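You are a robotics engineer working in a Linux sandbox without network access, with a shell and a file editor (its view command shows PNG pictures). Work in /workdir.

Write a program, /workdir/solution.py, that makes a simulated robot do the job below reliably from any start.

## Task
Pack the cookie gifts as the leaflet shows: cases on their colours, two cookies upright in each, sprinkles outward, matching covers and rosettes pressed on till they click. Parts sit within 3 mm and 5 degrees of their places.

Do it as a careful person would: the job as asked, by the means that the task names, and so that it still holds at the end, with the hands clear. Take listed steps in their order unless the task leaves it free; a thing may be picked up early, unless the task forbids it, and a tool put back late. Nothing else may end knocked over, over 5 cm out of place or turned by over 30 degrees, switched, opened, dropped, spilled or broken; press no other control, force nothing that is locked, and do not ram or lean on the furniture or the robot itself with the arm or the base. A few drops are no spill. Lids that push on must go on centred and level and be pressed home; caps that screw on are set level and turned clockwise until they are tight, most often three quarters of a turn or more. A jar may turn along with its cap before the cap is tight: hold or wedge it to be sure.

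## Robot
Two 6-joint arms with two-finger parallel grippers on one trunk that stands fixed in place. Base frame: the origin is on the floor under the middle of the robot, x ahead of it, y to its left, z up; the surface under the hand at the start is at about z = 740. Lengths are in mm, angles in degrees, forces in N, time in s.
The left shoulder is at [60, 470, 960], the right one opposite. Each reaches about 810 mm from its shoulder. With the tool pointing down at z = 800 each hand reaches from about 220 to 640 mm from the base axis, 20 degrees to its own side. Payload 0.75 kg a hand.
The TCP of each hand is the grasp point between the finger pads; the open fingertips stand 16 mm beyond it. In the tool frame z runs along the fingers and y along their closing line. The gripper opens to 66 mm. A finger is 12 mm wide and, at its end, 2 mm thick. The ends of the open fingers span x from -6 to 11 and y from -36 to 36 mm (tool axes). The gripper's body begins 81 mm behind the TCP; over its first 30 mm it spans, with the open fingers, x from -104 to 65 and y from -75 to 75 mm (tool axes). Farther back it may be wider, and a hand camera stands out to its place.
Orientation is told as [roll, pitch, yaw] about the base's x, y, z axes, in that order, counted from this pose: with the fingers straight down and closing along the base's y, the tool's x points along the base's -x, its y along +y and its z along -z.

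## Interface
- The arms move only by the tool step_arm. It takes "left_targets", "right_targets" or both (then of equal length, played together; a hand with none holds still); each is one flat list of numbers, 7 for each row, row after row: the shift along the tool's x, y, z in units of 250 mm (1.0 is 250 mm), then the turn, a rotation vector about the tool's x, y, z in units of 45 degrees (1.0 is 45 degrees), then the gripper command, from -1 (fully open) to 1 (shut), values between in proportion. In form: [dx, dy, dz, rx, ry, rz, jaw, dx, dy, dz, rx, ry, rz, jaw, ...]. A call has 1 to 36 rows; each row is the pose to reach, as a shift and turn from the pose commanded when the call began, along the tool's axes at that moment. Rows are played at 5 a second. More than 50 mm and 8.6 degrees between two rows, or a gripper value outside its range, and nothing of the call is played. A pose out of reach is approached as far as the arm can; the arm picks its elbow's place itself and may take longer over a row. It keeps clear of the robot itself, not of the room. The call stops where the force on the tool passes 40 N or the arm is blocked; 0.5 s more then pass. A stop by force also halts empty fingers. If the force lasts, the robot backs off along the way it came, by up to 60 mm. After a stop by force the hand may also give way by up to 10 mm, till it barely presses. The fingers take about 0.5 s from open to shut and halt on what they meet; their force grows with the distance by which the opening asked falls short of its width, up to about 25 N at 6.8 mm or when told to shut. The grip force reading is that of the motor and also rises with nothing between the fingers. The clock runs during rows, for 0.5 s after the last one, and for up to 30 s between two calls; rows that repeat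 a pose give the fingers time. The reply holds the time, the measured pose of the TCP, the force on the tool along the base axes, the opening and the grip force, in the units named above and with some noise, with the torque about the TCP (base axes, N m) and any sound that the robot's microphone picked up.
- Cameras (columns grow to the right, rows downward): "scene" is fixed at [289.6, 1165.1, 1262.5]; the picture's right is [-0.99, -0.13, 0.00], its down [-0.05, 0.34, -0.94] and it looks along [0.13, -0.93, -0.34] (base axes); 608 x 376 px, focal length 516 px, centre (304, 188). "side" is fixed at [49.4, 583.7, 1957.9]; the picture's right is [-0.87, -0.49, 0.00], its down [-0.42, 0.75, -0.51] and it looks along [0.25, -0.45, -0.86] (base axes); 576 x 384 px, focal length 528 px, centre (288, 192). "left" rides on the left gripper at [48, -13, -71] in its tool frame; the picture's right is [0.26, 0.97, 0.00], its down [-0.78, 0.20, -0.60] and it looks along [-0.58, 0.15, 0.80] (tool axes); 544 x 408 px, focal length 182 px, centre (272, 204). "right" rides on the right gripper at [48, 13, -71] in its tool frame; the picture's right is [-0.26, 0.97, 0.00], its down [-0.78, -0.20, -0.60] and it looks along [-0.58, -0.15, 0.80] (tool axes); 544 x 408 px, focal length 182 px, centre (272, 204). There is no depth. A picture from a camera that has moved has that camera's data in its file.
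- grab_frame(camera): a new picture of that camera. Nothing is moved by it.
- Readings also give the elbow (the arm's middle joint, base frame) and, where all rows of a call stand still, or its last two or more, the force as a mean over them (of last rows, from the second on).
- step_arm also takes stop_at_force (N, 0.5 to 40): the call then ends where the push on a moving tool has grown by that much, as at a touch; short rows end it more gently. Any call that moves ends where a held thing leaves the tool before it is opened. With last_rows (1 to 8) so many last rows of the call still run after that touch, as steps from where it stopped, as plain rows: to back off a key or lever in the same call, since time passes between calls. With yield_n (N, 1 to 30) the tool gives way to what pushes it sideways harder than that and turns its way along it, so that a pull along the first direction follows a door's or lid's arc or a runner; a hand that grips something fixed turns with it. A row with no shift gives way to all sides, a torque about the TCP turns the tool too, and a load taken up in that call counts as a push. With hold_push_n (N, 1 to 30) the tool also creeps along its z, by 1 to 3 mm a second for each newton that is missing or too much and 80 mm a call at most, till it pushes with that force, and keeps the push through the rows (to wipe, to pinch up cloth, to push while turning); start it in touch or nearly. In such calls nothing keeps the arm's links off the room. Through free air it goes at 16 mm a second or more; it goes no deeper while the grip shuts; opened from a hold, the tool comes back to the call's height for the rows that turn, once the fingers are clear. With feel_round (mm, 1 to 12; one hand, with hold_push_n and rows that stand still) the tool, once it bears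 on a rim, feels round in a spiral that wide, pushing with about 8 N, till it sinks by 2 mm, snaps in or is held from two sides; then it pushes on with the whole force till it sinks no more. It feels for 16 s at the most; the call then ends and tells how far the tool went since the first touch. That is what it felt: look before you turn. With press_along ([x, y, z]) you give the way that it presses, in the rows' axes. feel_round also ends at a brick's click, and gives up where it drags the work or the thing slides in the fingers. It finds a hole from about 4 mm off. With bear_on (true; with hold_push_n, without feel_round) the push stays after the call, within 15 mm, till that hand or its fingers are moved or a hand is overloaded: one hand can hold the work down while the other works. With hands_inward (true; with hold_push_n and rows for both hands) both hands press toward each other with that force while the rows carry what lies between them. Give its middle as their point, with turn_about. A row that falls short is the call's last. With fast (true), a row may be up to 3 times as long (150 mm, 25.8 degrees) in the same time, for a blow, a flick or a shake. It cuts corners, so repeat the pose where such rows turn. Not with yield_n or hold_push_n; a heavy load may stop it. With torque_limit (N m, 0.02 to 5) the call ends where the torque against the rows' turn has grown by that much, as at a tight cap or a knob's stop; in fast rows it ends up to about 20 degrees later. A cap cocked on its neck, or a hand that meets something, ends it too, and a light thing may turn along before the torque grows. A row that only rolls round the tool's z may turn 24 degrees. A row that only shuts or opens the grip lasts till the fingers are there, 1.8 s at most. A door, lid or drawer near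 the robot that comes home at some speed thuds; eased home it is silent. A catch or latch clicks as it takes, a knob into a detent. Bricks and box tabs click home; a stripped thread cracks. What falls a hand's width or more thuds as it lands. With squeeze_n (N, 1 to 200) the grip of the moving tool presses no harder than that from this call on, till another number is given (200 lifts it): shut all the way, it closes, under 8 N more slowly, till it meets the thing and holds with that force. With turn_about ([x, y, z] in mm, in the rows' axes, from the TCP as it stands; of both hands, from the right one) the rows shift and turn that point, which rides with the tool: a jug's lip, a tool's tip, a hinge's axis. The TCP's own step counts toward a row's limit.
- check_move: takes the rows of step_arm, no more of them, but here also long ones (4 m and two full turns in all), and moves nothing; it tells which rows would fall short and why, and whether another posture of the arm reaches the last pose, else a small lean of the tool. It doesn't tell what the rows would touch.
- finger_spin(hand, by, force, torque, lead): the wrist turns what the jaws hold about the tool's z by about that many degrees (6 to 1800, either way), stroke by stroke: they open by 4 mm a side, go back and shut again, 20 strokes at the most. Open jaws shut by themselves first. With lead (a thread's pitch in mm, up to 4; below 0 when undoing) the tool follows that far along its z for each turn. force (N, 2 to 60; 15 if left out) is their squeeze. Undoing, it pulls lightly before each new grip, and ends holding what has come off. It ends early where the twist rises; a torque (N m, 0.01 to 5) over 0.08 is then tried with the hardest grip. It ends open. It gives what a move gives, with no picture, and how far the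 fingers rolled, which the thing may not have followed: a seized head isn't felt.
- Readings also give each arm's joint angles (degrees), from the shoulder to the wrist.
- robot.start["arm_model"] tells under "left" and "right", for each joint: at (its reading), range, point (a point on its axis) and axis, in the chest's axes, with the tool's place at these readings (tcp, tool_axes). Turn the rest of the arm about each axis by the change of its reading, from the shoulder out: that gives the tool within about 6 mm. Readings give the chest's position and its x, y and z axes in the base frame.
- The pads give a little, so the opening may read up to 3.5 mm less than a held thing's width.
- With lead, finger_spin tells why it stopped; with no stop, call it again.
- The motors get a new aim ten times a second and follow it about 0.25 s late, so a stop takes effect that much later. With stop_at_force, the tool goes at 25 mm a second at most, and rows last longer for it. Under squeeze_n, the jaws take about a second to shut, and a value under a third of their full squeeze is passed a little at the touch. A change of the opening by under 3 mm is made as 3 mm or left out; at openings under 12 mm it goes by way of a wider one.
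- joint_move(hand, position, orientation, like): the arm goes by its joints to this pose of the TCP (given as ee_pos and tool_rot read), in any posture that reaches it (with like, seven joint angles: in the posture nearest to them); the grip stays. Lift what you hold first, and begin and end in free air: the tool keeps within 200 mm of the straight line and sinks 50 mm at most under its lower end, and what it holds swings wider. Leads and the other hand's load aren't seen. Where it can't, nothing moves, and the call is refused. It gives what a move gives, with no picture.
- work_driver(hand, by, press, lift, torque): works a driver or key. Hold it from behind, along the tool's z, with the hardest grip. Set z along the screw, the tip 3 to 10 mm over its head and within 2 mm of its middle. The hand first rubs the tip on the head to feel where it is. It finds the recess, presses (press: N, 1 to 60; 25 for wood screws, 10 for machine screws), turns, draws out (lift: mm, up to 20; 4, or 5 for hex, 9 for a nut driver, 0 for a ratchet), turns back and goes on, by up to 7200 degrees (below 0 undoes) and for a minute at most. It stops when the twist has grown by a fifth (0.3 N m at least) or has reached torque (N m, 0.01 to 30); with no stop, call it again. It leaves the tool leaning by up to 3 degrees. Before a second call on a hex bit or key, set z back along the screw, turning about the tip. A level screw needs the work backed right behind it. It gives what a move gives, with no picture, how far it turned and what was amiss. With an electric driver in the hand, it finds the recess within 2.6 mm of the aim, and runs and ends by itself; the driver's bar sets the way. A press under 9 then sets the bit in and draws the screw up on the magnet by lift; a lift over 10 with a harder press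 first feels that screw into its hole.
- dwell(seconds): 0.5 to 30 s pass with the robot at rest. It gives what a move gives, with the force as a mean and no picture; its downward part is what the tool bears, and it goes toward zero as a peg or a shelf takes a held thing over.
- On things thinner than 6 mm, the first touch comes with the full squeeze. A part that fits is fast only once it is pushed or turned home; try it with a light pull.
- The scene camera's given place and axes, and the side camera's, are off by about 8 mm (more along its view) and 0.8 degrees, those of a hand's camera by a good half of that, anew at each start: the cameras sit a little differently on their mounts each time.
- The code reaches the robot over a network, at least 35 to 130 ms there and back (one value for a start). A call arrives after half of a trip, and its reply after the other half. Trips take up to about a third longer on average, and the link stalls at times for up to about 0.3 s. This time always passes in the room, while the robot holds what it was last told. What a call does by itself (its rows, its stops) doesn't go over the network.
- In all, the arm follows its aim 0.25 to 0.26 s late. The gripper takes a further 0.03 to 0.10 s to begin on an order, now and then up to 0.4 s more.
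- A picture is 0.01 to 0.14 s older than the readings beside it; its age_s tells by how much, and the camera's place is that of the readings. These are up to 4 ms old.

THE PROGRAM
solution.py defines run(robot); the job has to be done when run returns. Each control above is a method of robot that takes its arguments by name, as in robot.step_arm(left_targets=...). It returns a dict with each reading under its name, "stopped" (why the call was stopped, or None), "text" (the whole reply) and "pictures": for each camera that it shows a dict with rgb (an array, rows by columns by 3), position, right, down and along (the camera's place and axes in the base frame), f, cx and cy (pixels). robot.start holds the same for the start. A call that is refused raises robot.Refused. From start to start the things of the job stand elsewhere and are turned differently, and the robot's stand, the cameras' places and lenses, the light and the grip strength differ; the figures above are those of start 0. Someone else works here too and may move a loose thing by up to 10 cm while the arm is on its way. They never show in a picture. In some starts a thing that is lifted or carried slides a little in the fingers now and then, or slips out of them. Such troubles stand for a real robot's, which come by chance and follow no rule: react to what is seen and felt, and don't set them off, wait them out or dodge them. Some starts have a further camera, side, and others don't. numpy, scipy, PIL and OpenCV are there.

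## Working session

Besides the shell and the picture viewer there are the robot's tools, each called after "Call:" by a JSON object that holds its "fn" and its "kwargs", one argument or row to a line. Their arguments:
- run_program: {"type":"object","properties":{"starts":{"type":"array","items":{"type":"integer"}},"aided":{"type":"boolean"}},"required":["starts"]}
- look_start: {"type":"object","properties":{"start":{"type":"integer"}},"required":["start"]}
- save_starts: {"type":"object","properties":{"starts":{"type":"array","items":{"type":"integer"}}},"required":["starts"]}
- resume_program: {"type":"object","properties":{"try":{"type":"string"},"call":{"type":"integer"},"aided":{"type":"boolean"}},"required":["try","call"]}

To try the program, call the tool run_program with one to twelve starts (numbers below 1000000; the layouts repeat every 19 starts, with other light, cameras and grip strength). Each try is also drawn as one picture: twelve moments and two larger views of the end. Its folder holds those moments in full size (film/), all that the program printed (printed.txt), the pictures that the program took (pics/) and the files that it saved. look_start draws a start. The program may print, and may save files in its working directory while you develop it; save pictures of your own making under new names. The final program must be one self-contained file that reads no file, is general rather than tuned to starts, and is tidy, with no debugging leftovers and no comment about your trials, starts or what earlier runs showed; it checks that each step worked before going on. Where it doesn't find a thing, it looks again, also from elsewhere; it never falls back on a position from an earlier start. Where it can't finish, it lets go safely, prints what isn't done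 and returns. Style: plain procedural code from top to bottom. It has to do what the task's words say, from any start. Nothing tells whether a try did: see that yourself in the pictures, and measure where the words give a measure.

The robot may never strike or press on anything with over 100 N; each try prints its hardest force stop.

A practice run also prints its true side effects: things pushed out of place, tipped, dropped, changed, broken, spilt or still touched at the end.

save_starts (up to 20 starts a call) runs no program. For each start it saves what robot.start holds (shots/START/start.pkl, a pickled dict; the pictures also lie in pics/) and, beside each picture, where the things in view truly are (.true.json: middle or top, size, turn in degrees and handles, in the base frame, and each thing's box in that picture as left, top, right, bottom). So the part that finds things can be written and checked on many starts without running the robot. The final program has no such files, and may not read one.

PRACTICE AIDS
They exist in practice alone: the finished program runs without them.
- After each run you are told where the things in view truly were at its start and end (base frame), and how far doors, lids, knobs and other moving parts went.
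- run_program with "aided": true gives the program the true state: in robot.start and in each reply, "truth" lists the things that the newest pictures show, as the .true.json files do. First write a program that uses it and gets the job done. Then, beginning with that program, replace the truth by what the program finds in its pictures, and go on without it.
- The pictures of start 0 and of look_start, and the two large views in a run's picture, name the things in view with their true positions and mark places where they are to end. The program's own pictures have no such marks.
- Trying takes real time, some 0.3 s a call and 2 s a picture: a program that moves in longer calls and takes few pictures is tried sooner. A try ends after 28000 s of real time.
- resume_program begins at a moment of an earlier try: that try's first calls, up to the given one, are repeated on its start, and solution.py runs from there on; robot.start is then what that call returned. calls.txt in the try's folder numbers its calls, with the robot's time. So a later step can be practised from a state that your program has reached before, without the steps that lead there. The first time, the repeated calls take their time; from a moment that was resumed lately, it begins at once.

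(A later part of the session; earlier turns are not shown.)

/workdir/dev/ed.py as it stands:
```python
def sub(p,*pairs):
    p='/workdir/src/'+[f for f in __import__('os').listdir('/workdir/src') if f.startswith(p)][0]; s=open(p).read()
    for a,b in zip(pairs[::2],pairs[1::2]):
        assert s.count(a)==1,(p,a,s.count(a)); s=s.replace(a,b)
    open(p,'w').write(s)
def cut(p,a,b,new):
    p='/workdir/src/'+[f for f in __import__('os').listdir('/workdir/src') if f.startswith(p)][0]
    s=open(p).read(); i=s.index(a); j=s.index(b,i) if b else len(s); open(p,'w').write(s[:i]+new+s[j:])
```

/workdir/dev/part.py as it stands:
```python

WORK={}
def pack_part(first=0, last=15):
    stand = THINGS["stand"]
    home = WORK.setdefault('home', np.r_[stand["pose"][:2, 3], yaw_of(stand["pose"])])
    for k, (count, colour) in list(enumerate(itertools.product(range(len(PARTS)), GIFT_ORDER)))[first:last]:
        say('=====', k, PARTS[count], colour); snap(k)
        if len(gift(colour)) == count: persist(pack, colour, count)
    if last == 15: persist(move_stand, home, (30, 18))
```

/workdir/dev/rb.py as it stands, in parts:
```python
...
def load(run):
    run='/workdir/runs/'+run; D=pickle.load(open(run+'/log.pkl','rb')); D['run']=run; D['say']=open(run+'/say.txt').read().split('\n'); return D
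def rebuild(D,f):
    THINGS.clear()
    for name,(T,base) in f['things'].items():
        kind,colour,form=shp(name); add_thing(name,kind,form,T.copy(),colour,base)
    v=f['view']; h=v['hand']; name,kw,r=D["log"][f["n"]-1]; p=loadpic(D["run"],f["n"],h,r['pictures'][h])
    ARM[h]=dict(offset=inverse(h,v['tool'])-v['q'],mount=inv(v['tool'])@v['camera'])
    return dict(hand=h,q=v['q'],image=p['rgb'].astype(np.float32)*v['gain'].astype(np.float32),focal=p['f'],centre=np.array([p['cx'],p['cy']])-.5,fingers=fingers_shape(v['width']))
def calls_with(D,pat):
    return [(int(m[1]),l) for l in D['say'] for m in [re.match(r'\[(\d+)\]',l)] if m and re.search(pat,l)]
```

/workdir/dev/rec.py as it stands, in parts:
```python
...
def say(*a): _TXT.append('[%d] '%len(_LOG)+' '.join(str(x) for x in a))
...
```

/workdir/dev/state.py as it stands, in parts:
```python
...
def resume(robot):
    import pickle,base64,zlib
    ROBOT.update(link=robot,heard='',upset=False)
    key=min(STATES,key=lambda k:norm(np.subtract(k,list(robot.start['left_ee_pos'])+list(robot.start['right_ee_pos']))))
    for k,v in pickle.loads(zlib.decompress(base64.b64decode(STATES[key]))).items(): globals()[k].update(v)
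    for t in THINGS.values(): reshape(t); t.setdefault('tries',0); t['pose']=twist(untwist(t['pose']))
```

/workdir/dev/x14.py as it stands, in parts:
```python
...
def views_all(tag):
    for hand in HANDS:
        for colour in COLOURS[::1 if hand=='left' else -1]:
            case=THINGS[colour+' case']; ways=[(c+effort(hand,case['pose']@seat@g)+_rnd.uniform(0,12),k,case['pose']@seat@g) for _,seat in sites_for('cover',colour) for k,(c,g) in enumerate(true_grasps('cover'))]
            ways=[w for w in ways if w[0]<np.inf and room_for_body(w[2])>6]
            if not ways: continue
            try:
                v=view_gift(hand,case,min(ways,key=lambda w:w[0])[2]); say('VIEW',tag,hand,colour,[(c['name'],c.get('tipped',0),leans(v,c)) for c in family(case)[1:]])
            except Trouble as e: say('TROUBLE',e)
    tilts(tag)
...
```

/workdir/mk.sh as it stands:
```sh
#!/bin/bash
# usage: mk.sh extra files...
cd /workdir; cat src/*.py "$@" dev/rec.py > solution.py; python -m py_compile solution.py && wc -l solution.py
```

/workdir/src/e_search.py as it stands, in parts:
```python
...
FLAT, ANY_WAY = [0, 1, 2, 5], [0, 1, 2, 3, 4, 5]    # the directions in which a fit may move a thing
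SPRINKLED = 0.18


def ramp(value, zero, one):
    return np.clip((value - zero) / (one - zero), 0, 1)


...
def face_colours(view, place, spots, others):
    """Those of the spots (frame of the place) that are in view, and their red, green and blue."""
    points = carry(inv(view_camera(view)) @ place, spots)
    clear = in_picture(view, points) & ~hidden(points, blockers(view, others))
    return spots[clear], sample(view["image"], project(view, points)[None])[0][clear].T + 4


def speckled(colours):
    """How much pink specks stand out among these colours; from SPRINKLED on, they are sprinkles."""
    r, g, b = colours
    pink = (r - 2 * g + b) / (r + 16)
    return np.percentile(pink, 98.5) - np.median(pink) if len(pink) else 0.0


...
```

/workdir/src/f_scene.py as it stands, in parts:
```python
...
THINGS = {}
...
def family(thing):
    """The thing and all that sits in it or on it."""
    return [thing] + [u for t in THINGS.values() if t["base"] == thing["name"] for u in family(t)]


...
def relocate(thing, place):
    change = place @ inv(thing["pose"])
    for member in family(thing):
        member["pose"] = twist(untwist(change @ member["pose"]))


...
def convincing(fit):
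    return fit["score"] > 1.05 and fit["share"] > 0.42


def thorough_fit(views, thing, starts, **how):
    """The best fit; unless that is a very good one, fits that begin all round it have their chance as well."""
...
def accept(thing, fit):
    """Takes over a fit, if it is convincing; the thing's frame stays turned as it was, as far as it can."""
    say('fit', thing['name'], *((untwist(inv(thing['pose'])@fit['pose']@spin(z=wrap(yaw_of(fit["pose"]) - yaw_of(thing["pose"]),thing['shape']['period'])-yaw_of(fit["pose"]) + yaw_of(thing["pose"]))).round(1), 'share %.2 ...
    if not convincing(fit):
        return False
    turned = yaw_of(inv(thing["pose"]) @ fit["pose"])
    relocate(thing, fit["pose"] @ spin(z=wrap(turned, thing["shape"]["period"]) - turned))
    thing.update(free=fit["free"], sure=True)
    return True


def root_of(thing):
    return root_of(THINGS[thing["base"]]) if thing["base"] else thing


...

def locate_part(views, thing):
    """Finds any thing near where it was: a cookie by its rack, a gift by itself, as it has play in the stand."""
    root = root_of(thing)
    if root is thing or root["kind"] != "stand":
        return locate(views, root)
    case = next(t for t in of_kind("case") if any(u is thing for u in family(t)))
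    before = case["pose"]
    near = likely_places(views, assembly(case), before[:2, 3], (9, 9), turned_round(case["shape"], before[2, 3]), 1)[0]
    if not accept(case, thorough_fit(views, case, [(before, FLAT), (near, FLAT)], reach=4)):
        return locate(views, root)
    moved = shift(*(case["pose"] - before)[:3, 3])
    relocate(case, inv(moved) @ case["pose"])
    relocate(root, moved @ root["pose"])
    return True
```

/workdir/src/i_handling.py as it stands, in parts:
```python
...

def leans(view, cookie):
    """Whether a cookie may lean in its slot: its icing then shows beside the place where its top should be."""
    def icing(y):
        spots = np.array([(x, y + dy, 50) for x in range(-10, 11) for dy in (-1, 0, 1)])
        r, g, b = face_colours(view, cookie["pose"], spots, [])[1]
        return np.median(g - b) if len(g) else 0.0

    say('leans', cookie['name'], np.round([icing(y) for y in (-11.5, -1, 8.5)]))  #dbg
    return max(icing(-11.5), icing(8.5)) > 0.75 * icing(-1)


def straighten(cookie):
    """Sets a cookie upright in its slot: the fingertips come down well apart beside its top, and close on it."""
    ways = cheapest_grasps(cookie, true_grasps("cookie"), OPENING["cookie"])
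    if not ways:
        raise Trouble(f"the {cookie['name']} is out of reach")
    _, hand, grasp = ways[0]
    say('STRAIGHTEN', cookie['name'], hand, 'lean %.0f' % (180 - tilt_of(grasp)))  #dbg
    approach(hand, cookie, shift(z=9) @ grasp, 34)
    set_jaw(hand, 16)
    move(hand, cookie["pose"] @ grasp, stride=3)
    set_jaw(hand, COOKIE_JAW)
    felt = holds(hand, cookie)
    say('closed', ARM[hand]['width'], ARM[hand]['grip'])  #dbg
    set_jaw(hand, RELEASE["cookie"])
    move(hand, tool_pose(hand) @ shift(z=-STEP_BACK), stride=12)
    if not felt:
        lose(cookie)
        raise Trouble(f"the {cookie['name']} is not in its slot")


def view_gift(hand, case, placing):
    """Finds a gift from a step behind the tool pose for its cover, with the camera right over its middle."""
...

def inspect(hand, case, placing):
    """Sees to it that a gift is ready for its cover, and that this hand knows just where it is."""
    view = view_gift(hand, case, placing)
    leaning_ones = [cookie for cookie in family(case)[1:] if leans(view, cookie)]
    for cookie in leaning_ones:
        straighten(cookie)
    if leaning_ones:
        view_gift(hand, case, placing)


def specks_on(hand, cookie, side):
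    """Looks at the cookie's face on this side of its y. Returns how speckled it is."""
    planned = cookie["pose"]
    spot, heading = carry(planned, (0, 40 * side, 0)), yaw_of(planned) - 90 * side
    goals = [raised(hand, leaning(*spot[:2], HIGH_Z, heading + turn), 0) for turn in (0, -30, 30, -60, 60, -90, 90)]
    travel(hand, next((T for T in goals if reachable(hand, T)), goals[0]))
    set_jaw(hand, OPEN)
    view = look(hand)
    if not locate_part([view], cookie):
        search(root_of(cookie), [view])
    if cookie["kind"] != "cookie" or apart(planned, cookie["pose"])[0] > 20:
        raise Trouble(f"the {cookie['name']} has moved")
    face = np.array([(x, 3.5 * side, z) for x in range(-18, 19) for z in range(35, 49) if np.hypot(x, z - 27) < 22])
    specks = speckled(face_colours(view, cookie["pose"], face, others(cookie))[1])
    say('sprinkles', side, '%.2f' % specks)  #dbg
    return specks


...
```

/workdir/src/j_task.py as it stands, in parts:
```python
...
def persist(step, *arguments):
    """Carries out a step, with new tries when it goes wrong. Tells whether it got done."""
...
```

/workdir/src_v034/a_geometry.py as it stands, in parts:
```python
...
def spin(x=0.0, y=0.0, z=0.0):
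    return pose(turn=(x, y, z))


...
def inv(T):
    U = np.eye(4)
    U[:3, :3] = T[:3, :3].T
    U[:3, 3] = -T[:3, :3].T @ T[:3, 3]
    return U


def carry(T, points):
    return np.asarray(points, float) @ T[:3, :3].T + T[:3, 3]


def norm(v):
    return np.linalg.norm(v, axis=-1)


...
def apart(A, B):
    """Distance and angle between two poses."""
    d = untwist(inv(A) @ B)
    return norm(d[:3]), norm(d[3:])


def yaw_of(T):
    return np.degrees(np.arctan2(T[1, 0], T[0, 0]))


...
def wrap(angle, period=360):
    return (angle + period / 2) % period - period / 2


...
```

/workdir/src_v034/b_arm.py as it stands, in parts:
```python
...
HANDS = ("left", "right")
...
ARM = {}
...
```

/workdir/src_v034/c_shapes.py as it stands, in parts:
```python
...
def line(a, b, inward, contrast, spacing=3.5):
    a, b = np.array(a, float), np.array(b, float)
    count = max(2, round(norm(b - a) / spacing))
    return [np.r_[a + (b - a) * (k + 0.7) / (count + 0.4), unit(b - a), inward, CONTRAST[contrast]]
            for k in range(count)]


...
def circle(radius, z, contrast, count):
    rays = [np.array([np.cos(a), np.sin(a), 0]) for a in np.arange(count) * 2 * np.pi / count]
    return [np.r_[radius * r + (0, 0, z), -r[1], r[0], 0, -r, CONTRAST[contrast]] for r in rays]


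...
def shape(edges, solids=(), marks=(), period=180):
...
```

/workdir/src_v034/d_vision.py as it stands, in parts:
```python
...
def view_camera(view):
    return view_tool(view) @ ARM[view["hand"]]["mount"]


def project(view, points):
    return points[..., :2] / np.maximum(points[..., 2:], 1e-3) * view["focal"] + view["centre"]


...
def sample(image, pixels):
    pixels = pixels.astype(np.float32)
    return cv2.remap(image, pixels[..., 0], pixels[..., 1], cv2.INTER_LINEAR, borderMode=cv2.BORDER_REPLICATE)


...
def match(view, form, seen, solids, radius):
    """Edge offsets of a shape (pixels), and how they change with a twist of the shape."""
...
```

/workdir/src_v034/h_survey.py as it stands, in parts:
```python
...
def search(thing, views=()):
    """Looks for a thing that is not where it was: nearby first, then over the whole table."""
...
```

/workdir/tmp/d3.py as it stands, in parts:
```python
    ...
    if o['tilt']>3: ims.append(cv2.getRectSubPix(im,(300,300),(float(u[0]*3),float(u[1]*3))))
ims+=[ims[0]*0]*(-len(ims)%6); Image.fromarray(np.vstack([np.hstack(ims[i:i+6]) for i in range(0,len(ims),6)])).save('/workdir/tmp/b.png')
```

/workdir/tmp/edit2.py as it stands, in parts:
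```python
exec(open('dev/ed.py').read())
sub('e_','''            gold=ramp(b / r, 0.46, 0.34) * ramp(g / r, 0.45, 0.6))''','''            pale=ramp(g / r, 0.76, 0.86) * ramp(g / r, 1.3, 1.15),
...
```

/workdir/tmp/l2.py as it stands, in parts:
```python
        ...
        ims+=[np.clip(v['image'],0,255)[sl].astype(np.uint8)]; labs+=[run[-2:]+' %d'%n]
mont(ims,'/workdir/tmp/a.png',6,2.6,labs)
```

```bash
cd /workdir; cat > dev/lv.py <<'EOF'
# labelled gift views from x14 runs
exec(open('/workdir/dev/rb.py').read())
import ast
def gift_views(run):
    D=load(run); trues={}
    for n,l in calls_with(D,r'TRUE '):
        m=re.match(r'\[\d+\] TRUE (\w+) (.*)',l); trues[m[1]]=ast.literal_eval(m[2])
    for n,l in calls_with(D,r'VIEW '):
        _,_,tag,hand,colour=l.split()[:5]
        fs=[f for f in D['fits'] if f['n']==n]
        if not fs: continue
        f=fs[-1]; v=rebuild(D,f); case=THINGS[colour+' case']
        best=max([g for g in fs if g['name']==case['name']],key=lambda g:g['score'],default=None)
        if best is None: continue
        turned=yaw_of(inv(case['pose'])@best['pose']); relocate(case,best['pose']@spin(z=wrap(turned,180)-turned))
        cs=family(case)[1:]; labels=[]
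        for c in cs:
            d=[norm(np.array(p)-c['pose'][:2,3]) for p,t in trues[tag]]; k=int(np.argmin(d)); labels.append(trues[tag][k][1] if d[k]<16 else None)
        yield dict(run=run,n=n,tag=tag,hand=hand,colour=colour,view=v,case=case,cookies=cs,labels=labels,score=best['score'])
EOF
cat > tmp/lv1.py <<'EOF'
exec(open('/workdir/dev/lv.py').read())
tiles=[]
for run in sys.argv[1:]:
  for g in gift_views(run):
    if g['tag']!='tipped': continue
    v=g['view']; eye=inv(view_camera(v)); c=project(v,carry(eye@g['case']['pose'],(0,0,35))); S=4; h=50
    im=np.clip(v['image']/ARM[g['hand']].get('gain',1),0,255).astype(np.uint8)
    M=np.array([[S,0,-S*(c[0]-h)],[0,S,-S*(c[1]-h)]]); t=cv2.warpAffine(im,M,(2*h*S,2*h*S),flags=cv2.INTER_CUBIC)
    for ck in g['cookies']:
        for x in (-10,0,10):
            p=M@np.r_[project(v,carry(eye@ck['pose'],(x,-1,54))),1]; cv2.circle(t,tuple(int(a) for a in p),2,(0,0,255),-1)
    cv2.putText(t,'%s %d %s'%(run[-2:],g['n'],g['labels']),(4,16),0,.55,(255,255,0),2); tiles.append(t)
while len(tiles)%4: tiles.append(tiles[0]*0)
cv2.imwrite('tmp/a.png',np.vstack([np.hstack(tiles[i:i+4]) for i in range(0,len(tiles),4)])[:,:,::-1])
EOF
python tmp/lv1.py 036_start57 037_start58 038_start61
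```

```text
(no output)
```

View /workdir/tmp/a.png

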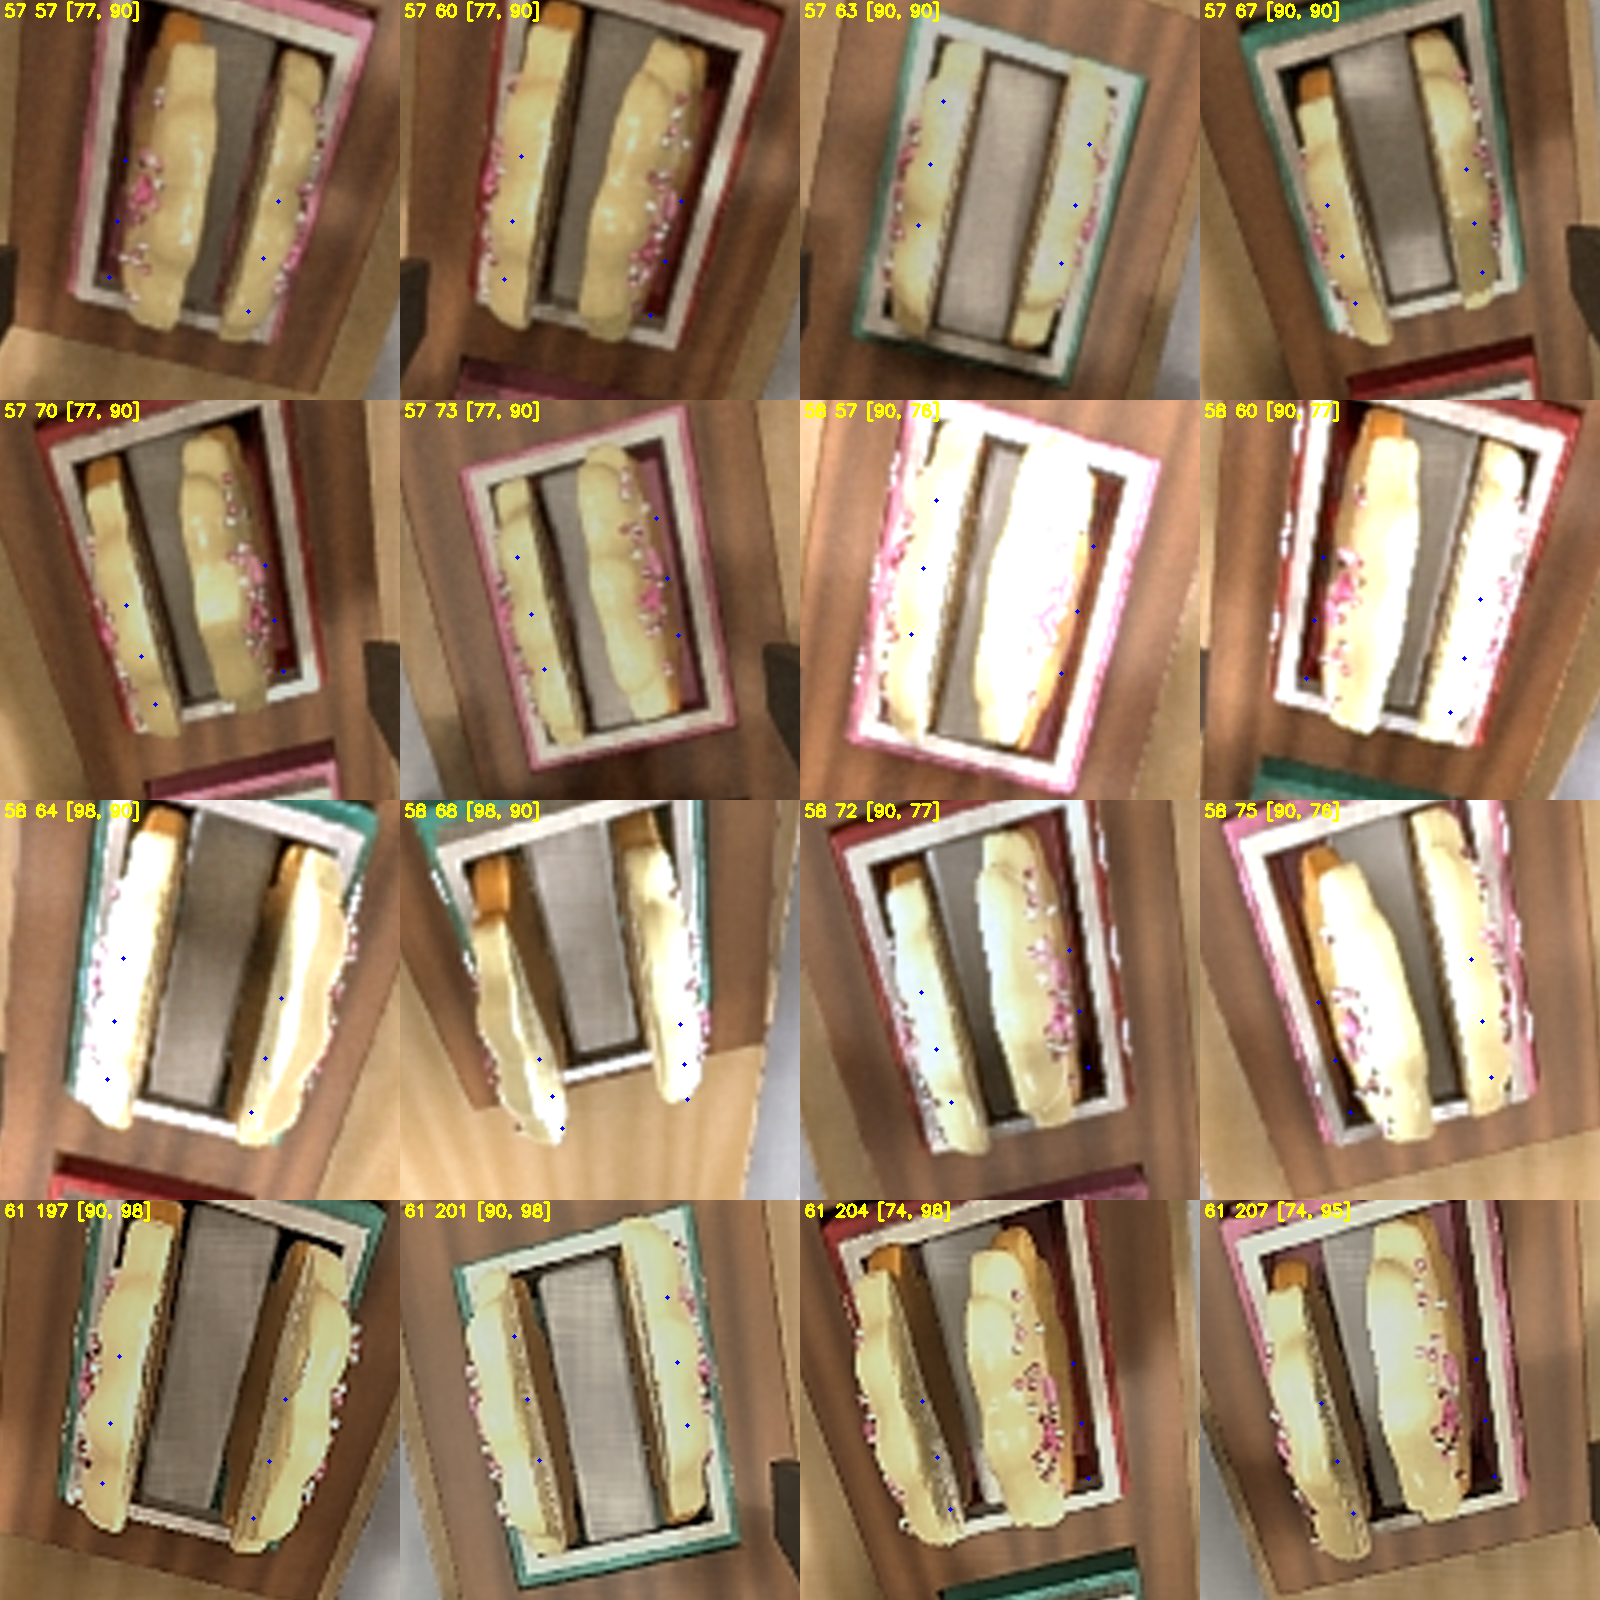

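```bash
cd /workdir; cat > tmp/lv2.py <<'EOF'
exec(open('/workdir/dev/lv.py').read())
import matplotlib; matplotlib.use('Agg'); import matplotlib.pyplot as plt
ys=np.arange(-18,18.1,.5); fig,ax=plt.subplots(3,3,figsize=(18,13))
for run in sys.argv[1:]:
  for g in gift_views(run):
    v=g['view']; eye=inv(view_camera(v))
    for c,l in zip(g['cookies'],g['labels']):
        if l is None: continue
        P=np.array([[(x,y,50) for x in range(-12,13)] for y in ys]); px=project(v,carry(eye@c['pose'],P)); col=sample(v['image'],px)+4
        r,gg,b=np.median(col,1).T; row=0 if l==90 else 1 if l<90 else 2
        ax[row,0].plot(ys,gg,lw=.6); ax[row,1].plot(ys,gg/r,lw=.6); ax[row,2].plot(ys,gg/np.percentile(gg,85)*ramp(gg/r,.76,.86),lw=.6)
for a in ax.flat: a.grid()
plt.tight_layout(); plt.savefig('tmp/a.png',dpi=75)
EOF
python tmp/lv2.py 036_start57 037_start58 038_start61
```

```text
Traceback (most recent call last):
  File "/workdir/tmp/lv2.py", line 2, in <module>
    import matplotlib; matplotlib.use('Agg'); import matplotlib.pyplot as plt
    ^^^^^^^^^^^^^^^^^
ModuleNotFoundError: No module named 'matplotlib'
```

View /workdir/tmp/a.png

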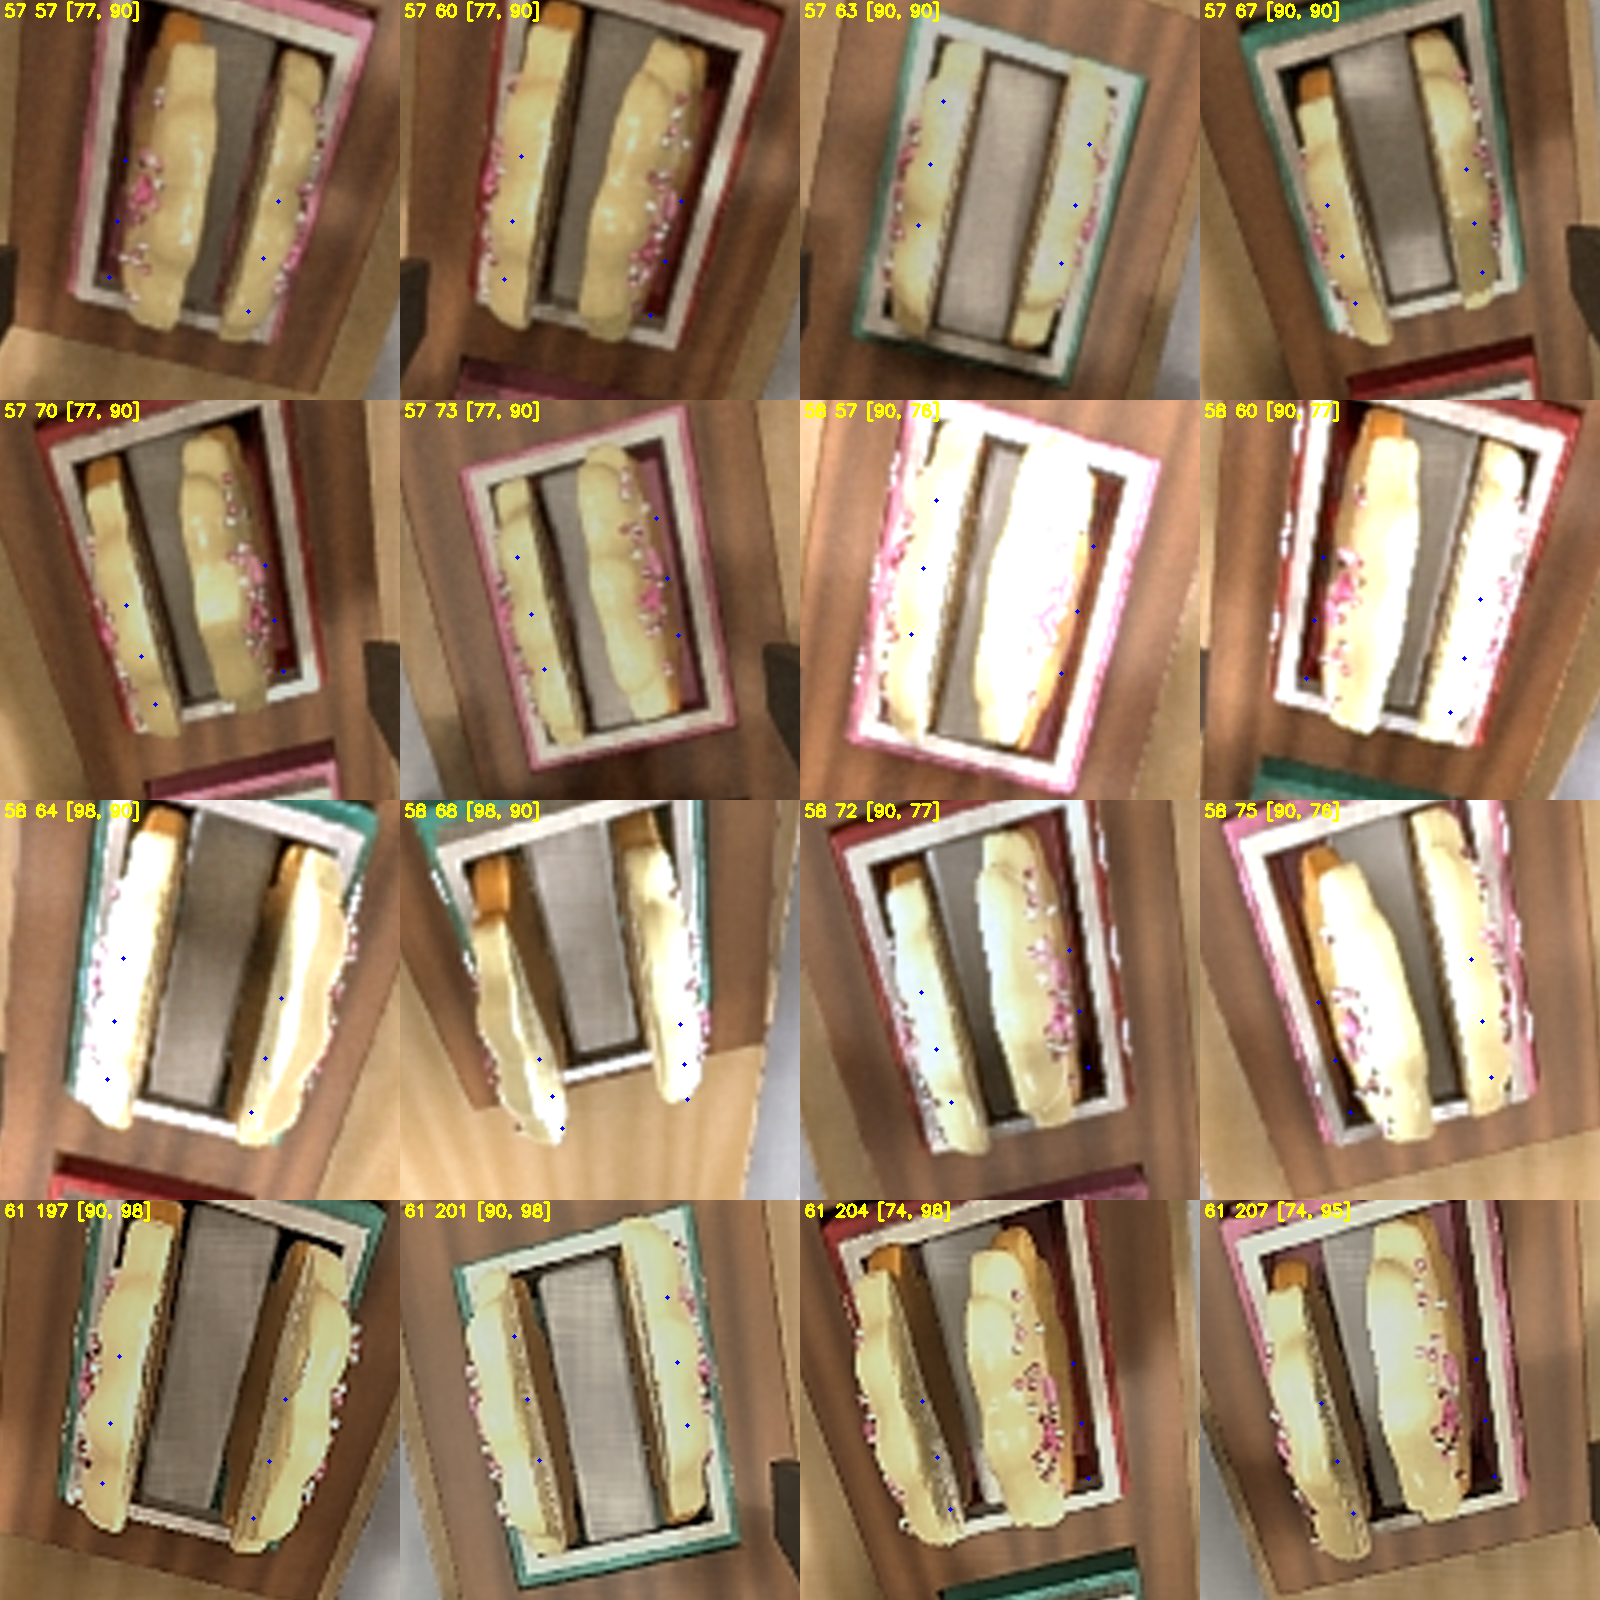

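```bash
cd /workdir; cat > tmp/lv2.py <<'EOF'
exec(open('/workdir/dev/lv.py').read())
ys=np.arange(-18,18.1,.5); rows={0:[],1:[],2:[]}; data=[]
for run in sys.argv[1:]:
  for g in gift_views(run):
    v=g['view']; eye=inv(view_camera(v))
    for c,l in zip(g['cookies'],g['labels']):
        if l is None: continue
        P=np.array([[(x,y,50) for x in range(-12,13)] for y in ys]); px=project(v,carry(eye@c['pose'],P)); col=sample(v['image'],px)
        rows[0 if l==90 else 1 if l<90 else 2].append(np.median(col,1)); data.append((run,g['n'],g['colour'],l,np.median(col,1)))
pickle.dump(data,open('tmp/prof.pkl','wb'))
im=np.vstack([np.vstack([np.array(rows[k]),np.zeros((1,len(ys),3))]) for k in rows]); im=cv2.resize(np.clip(im,0,255).astype(np.uint8),None,fx=12,fy=8,interpolation=cv2.INTER_NEAREST)
for y in range(-15,16,5): x=int((y+18)*2*12+6); cv2.line(im,(x,0),(x,im.shape[0]),(0,0,255),1); cv2.putText(im,str(y),(x+2,12),0,.5,(0,255,0),1)
cv2.imwrite('tmp/b.png',im[:,:,::-1])
EOF
python tmp/lv2.py 036_start57 037_start58 038_start61
```

```text
(no output)
```

View /workdir/tmp/b.png

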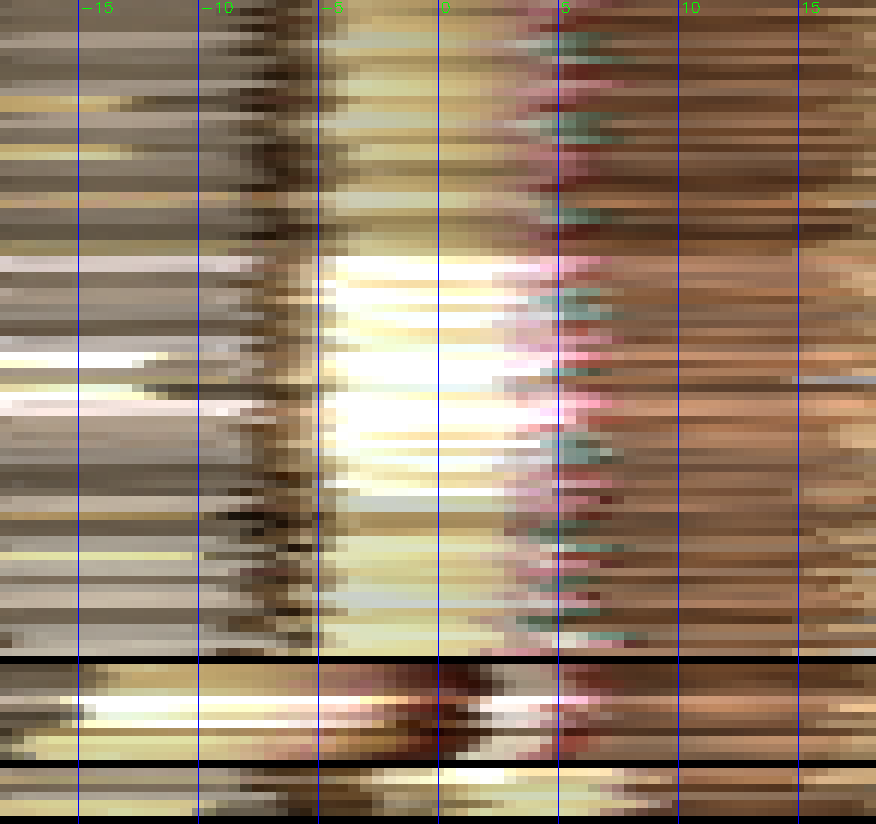

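```bash
cd /workdir; cat > tmp/lv3.py <<'EOF'
import pickle,numpy as np
np.set_printoptions(precision=2,suppress=True,linewidth=200)
D=pickle.load(open('tmp/prof.pkl','rb')); ys=np.arange(-18,18.1,.5)
def g(p,y): return np.mean(p[abs(ys-y)<=.76,1])+4
for name,a,b in (('in',-7.5,0),('in',-8,0.5),('out',5.5,-4),('out',6.5,-3.5),('out',6,-3)):
    for k,sel in (('up',lambda l:l==90),('in',lambda l:l<90),('out',lambda l:l>90)):
        r=np.sort([g(p,a)/g(p,b) for _,_,_,l,p in D if sel(l)]); print(name,a,b,k,r[:3],r[-4:])
EOF
python tmp/lv3.py
```

```text
in -7.5 0 up [0.16 0.21 0.22] [0.7  0.71 0.76 0.82]
in -7.5 0 in [2.22 3.34 3.65] [5.06 5.36 7.23 8.07]
in -7.5 0 out [0.36 0.37 0.5 ] [0.5  0.7  0.88 1.06]
in -8 0.5 up [0.14 0.2  0.27] [0.8  0.81 0.82 0.85]
in -8 0.5 in [1.95 2.6  3.45] [5.49 6.27 7.05 7.63]
in -8 0.5 out [0.41 0.48 0.53] [0.53 0.61 0.96 1.02]
out 5.5 -4 up [0.32 0.34 0.35] [0.96 0.97 1.02 1.03]
out 5.5 -4 in [0.48 0.51 0.55] [0.77 0.79 0.95 0.97]
out 5.5 -4 out [1.38 2.85 3.12] [3.12 3.31 3.33 3.94]
out 6.5 -3.5 up [0.28 0.29 0.31] [0.75 0.75 0.75 0.81]
out 6.5 -3.5 in [0.4  0.46 0.47] [0.71 0.76 0.84 1.13]
out 6.5 -3.5 out [1.27 2.07 2.7 ] [2.7  2.74 2.94 3.86]
out 6 -3 up [0.26 0.26 0.3 ] [0.84 0.85 0.88 0.91]
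out 6 -3 in [0.47 0.51 0.58] [0.77 0.8  0.87 1.25]
out 6 -3 out [1.1  1.82 2.23] [2.23 2.47 2.55 3.2 ]
```

```bash
cd /workdir; cat > tmp/ed9.py <<'EOF'
exec(open('dev/ed.py').read())
cut('i_','def leans(view, cookie):','def straighten(cookie):','''def lean_of(view, cookie):
    """Whether a cookie leans inward (-1), outward (1) or not (0): its bright top then lies over a dark gap."""
    def bright(y):
        spots = np.array([(x, y + dy, 50) for x in range(-12, 13) for dy in (-0.5, 0.5)])
        green = face_colours(view, cookie["pose"], spots, [])[1][1]
        return np.median(green) if len(green) else np.nan

    say('leans', cookie['name'], '%.2f %.2f' % (bright(-7.5) / bright(0), bright(6.5) / bright(-3.5)))  #dbg
    return -1 if bright(-7.5) > 1.4 * bright(0) else int(bright(6.5) > 1.1 * bright(-3.5))


''')
cut('i_','def inspect(hand, case, placing):','def specks_on(','''def inspect(hand, case, placing):
    """Sees to it that a gift is ready for its cover, and that this hand knows just where it is."""
    for tries_left in range(3, -1, -1):
        view, cookies = view_gift(hand, case, placing), family(case)[1:]
        leans = [lean_of(view, cookie) for cookie in cookies]
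        if not any(leans):
            return
        if not tries_left or leans.count(-1) > 1:   # two that lean together leave no room for a finger
            print(f"Not done: a cookie in the {case['name']} seems to lean.")
            return
        straighten(cookies[leans.index(-1 if -1 in leans else 1)])


''')
sub('i_','''    if not convincing(fit):
        search(stand)
''','''    if fit["score"] < 1.22 or apart(known, fit["pose"])[0] > 5:
        search(stand)
''')
sub('f_','''    if not accept(case, thorough_fit(views, case, [(before, FLAT), (near, FLAT)], reach=4)):
''','''    if not accept(case, thorough_fit(views, case, [(before, FLAT), (near, FLAT)], possible=fits_pocket, reach=4)):
''')
sub('f_','''def locate_part(views, thing):''','''def fits_pocket(case, place):
    return abs(wrap(yaw_of(place) - yaw_of(root_of(case)["pose"]), 180)) < 4.5


def locate_part(views, thing):''')
sub('e_','SPRINKLED = 0.18\n','SPRINKLED = 0.18                                    # from here on, specks on a face are sprinkles\n')
sub('e_','"""How much pink specks stand out among these colours; from SPRINKLED on, they are sprinkles."""','"""How much pink specks stand out among these colours."""')
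EOF
python tmp/ed9.py; sed -i 's/leans(v,c)/lean_of(v,c)/' dev/x14.py
grep -h 'has moved' runs/0[23]*/say.txt | sort | awk '{$1="";print}' | sort | uniq -c
cat > dev/x15.py <<'EOF'
def run(robot):
    resume(robot); pack_part(9,15)
    for hand in HANDS: persist(park, hand)
EOF
./mk.sh dev/state.py dev/part.py dev/x15.py
```

```text
      2  TROUBLE the cookie 1 has moved
      2  TROUBLE the cookie 2 has moved
      3  TROUBLE the cookie 3 has moved
     11  TROUBLE the cookie 4 has moved
      4  TROUBLE the cookie 6 has moved
      3  TROUBLE the cookie 6 has moved crash
     10  TROUBLE the pink case has moved
      1  TROUBLE the rack 2 has moved
      4  TROUBLE the red case has moved
      4  TROUBLE the red cover has moved
      1  TROUBLE the red cover has moved snap
      2  TROUBLE the rosette 2 has moved
      1  TROUBLE the rosette 2 has moved snap
      1  TROUBLE the rosette 3 has moved
      3  TROUBLE the stand has moved
      9  TROUBLE the teal case has moved
      1  TROUBLE the teal cover has moved
2220 solution.py
```

Call:
{"fn": "resume_program", "kwargs": {
  "try": "035_start61",
  "call": 418
}}

```text
start 61: the program ran to its end; ended at 1219 s after 417 calls; force stops 0; side effects: none; picture: runs/039_start61/film.png
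truly, at the start (base frame, mm): gift display stand middle [533.0, 63.0, 758.0], turned 83.0 degrees; pink cookie case middle [335.0, -3.0, 760.0], turned 89.0 degrees; gift cookie middle [459.0, 310.0, 780.0], turned -90.0 degrees; gift cookie middle [459.0, -150.0, 780.0], turned -90.0 degrees; red cookie case middle [384.0, 261.0, 760.0], turned 133.0 degrees; gift cookie middle [495.0, 310.0, 780.0], turned -90.0 degrees; gift cookie middle [495.0, -150.0, 780.0], turned -90.0 degrees; teal cookie case middle [388.0, 127.0, 760.0], turned 35.0 degrees; gift cookie middle [531.0, 310.0, 780.0], turned -90.0 degrees; gift cookie middle [531.0, -150.0, 780.0], turned -90.0 degrees; pink striped cover middle [322.0, -342.0, 774.0], turned 88.0 degrees; gold rosette middle [297.0, 346.0, 755.0], turned 0.0 degrees; red striped cover middle [665.0, -307.0, 771.0], turned 120.0 degrees; gold rosette middle [630.0, 444.0, 755.0], turned -159.0 degrees; teal striped cover middle [386.0, -246.0, 774.0], turned 113.0 degrees; gold rosette middle [444.0, 432.0, 755.0], turned -164.0 degrees
truly, at the end (base frame, mm): gift display stand middle [346.0, -2.0, 758.0], turned 90.0 degrees; pink cookie case middle [345.0, -93.0, 772.0], turned 90.0 degrees; gift cookie middle [360.0, -4.0, 791.0], turned 90.0 degrees; gift cookie middle [331.0, -94.0, 791.0], turned -90.0 degrees; red cookie case middle [347.0, -1.0, 772.0], turned 90.0 degrees; gift cookie middle [333.0, 90.0, 791.0], turned -90.0 degrees; gift cookie middle [335.0, -2.0, 790.0], turned -91.0 degrees; teal cookie case middle [347.0, 90.0, 772.0], turned -90.0 degrees; gift cookie middle [361.0, 90.0, 791.0], turned 91.0 degrees; gift cookie middle [358.0, -92.0, 791.0], turned 90.0 degrees; pink striped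 cover middle [345.0, -93.0, 803.0], turned 90.0 degrees; gold rosette middle [345.0, -93.0, 832.0], turned -92.0 degrees; red striped cover middle [347.0, -1.0, 803.0], turned 90.0 degrees; gold rosette middle [347.0, 90.0, 832.0], turned 137.0 degrees; teal striped cover middle [347.0, 90.0, 803.0], turned 91.0 degrees; gold rosette middle [347.0, -1.0, 832.0], turned 135.0 degrees
Trouble: the teal cover does not go on.
Trouble: the fingers missed the red cover.
Trouble: stopped in row 9 (right hand): the held thing left the tool; the commanded pose is now the measured one.
Trouble: the rosette 1 has moved.
Trouble: the rosette 3 does not click.
Trouble: stopped in row 8 (right hand): the held thing left the tool; the commanded pose is now the measured one.
Trouble: the rosette 1 has moved.
```

Call:
{"fn": "resume_program", "kwargs": {
  "try": "035_start58",
  "call": 354
}}

```text
start 58: the program ran to its end; ended at 853 s after 203 calls; force stops 0; side effects: none; picture: runs/040_start58/film.png
truly, at the start (base frame, mm): gift display stand middle [544.0, 103.0, 758.0], turned 114.0 degrees; pink cookie case middle [307.0, -10.0, 760.0], turned 78.0 degrees; gift cookie middle [459.0, 310.0, 780.0], turned -90.0 degrees; gift cookie middle [459.0, -150.0, 780.0], turned -90.0 degrees; red cookie case middle [356.0, 209.0, 760.0], turned -170.0 degrees; gift cookie middle [495.0, 310.0, 780.0], turned -90.0 degrees; gift cookie middle [495.0, -150.0, 780.0], turned -90.0 degrees; teal cookie case middle [379.0, 107.0, 760.0], turned 125.0 degrees; gift cookie middle [531.0, 310.0, 780.0], turned -90.0 degrees; gift cookie middle [531.0, -150.0, 780.0], turned -90.0 degrees; pink striped cover middle [448.0, -349.0, 774.0], turned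 90.0 degrees; gold rosette middle [348.0, 350.0, 755.0], turned -16.0 degrees; red striped cover middle [603.0, -236.0, 774.0], turned -16.0 degrees; gold rosette middle [646.0, 468.0, 752.0], turned -41.0 degrees; teal striped cover middle [322.0, -337.0, 774.0], turned 40.0 degrees; gold rosette middle [626.0, 346.0, 755.0], turned 20.0 degrees
truly, at the end (base frame, mm): gift display stand middle [356.0, 11.0, 758.0], turned 94.0 degrees; pink cookie case middle [363.0, -81.0, 772.0], turned 94.0 degrees; gift cookie middle [336.0, 101.0, 791.0], turned -86.0 degrees; gift cookie middle [349.0, -83.0, 791.0], turned -86.0 degrees; red cookie case middle [356.0, 10.0, 772.0], turned 94.0 degrees; gift cookie middle [368.0, 12.0, 791.0], turned 94.0 degrees; gift cookie middle [343.0, 8.0, 791.0], turned -86.0 degrees; teal cookie case middle [350.0, 103.0, 772.0], turned 94.0 degrees; gift cookie middle [363.0, 104.0, 791.0], turned 94.0 degrees; gift cookie middle [376.0, -80.0, 791.0], turned 94.0 degrees; pink striped cover middle [363.0, -81.0, 803.0], turned 94.0 degrees; gold rosette middle [350.0, 103.0, 832.0], turned -42.0 degrees; red striped cover middle [356.0, 10.0, 803.0], turned 94.0 degrees; gold rosette middle [356.0, 10.0, 832.0], turned -86.0 degrees; teal striped cover middle [350.0, 103.0, 803.0], turned -86.0 degrees; gold rosette middle [363.0, -81.0, 832.0], turned -40.0 degrees
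```

Call:
{"fn": "resume_program", "kwargs": {
  "try": "035_start64",
  "call": 367
}}

```text
start 64: the program ran to its end; ended at 841 s after 204 calls; force stops 0; side effects: none; picture: runs/041_start64/film.png
truly, at the start (base frame, mm): gift display stand middle [485.0, 85.0, 758.0], turned -91.0 degrees; pink cookie case middle [323.0, -157.0, 760.0], turned -103.0 degrees; gift cookie middle [463.0, 315.0, 780.0], turned -91.0 degrees; gift cookie middle [454.0, -145.0, 780.0], turned -91.0 degrees; red cookie case middle [318.0, 248.0, 760.0], turned 63.0 degrees; gift cookie middle [499.0, 314.0, 780.0], turned -91.0 degrees; gift cookie middle [490.0, -145.0, 780.0], turned -91.0 degrees; teal cookie case middle [349.0, 97.0, 760.0], turned 60.0 degrees; gift cookie middle [535.0, 314.0, 780.0], turned -91.0 degrees; gift cookie middle [526.0, -146.0, 780.0], turned -91.0 degrees; pink striped cover middle [469.0, -342.0, 774.0], turned -92.0 degrees; gold rosette middle [373.0, 451.0, 755.0], turned 46.0 degrees; red striped cover middle [618.0, -265.0, 774.0], turned -102.0 degrees; gold rosette middle [385.0, 345.0, 755.0], turned -153.0 degrees; teal striped cover middle [328.0, -314.0, 774.0], turned 94.0 degrees; gold rosette middle [582.0, 430.0, 755.0], turned -55.0 degrees
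truly, at the end (base frame, mm): gift display stand middle [352.0, 2.0, 758.0], turned -89.0 degrees; pink cookie case middle [350.0, 94.0, 772.0], turned -89.0 degrees; gift cookie middle [336.0, 93.0, 791.0], turned -89.0 degrees; gift cookie middle [339.0, -92.0, 791.0], turned -89.0 degrees; red cookie case middle [352.0, 1.0, 772.0], turned 91.0 degrees; gift cookie middle [365.0, 1.0, 791.0], turned 92.0 degrees; gift cookie middle [338.0, 1.0, 791.0], turned -89.0 degrees; teal cookie case middle [353.0, -91.0, 772.0], turned 91.0 degrees; gift cookie middle [363.0, 95.0, 791.0], turned 92.0 degrees; gift cookie middle [366.0, -89.0, 791.0], turned 92.0 degrees; pink striped cover middle [350.0, 94.0, 803.0], turned -89.0 degrees; gold rosette middle [352.0, 1.0, 832.0], turned 1.0 degrees; red striped cover middle [352.0, 1.0, 803.0], turned -89.0 degrees; gold rosette middle [350.0, 94.0, 832.0], turned -178.0 degrees; teal striped cover middle [353.0, -91.0, 803.0], turned 91.0 degrees; gold rosette middle [353.0, -91.0, 832.0], turned -134.0 degrees
```

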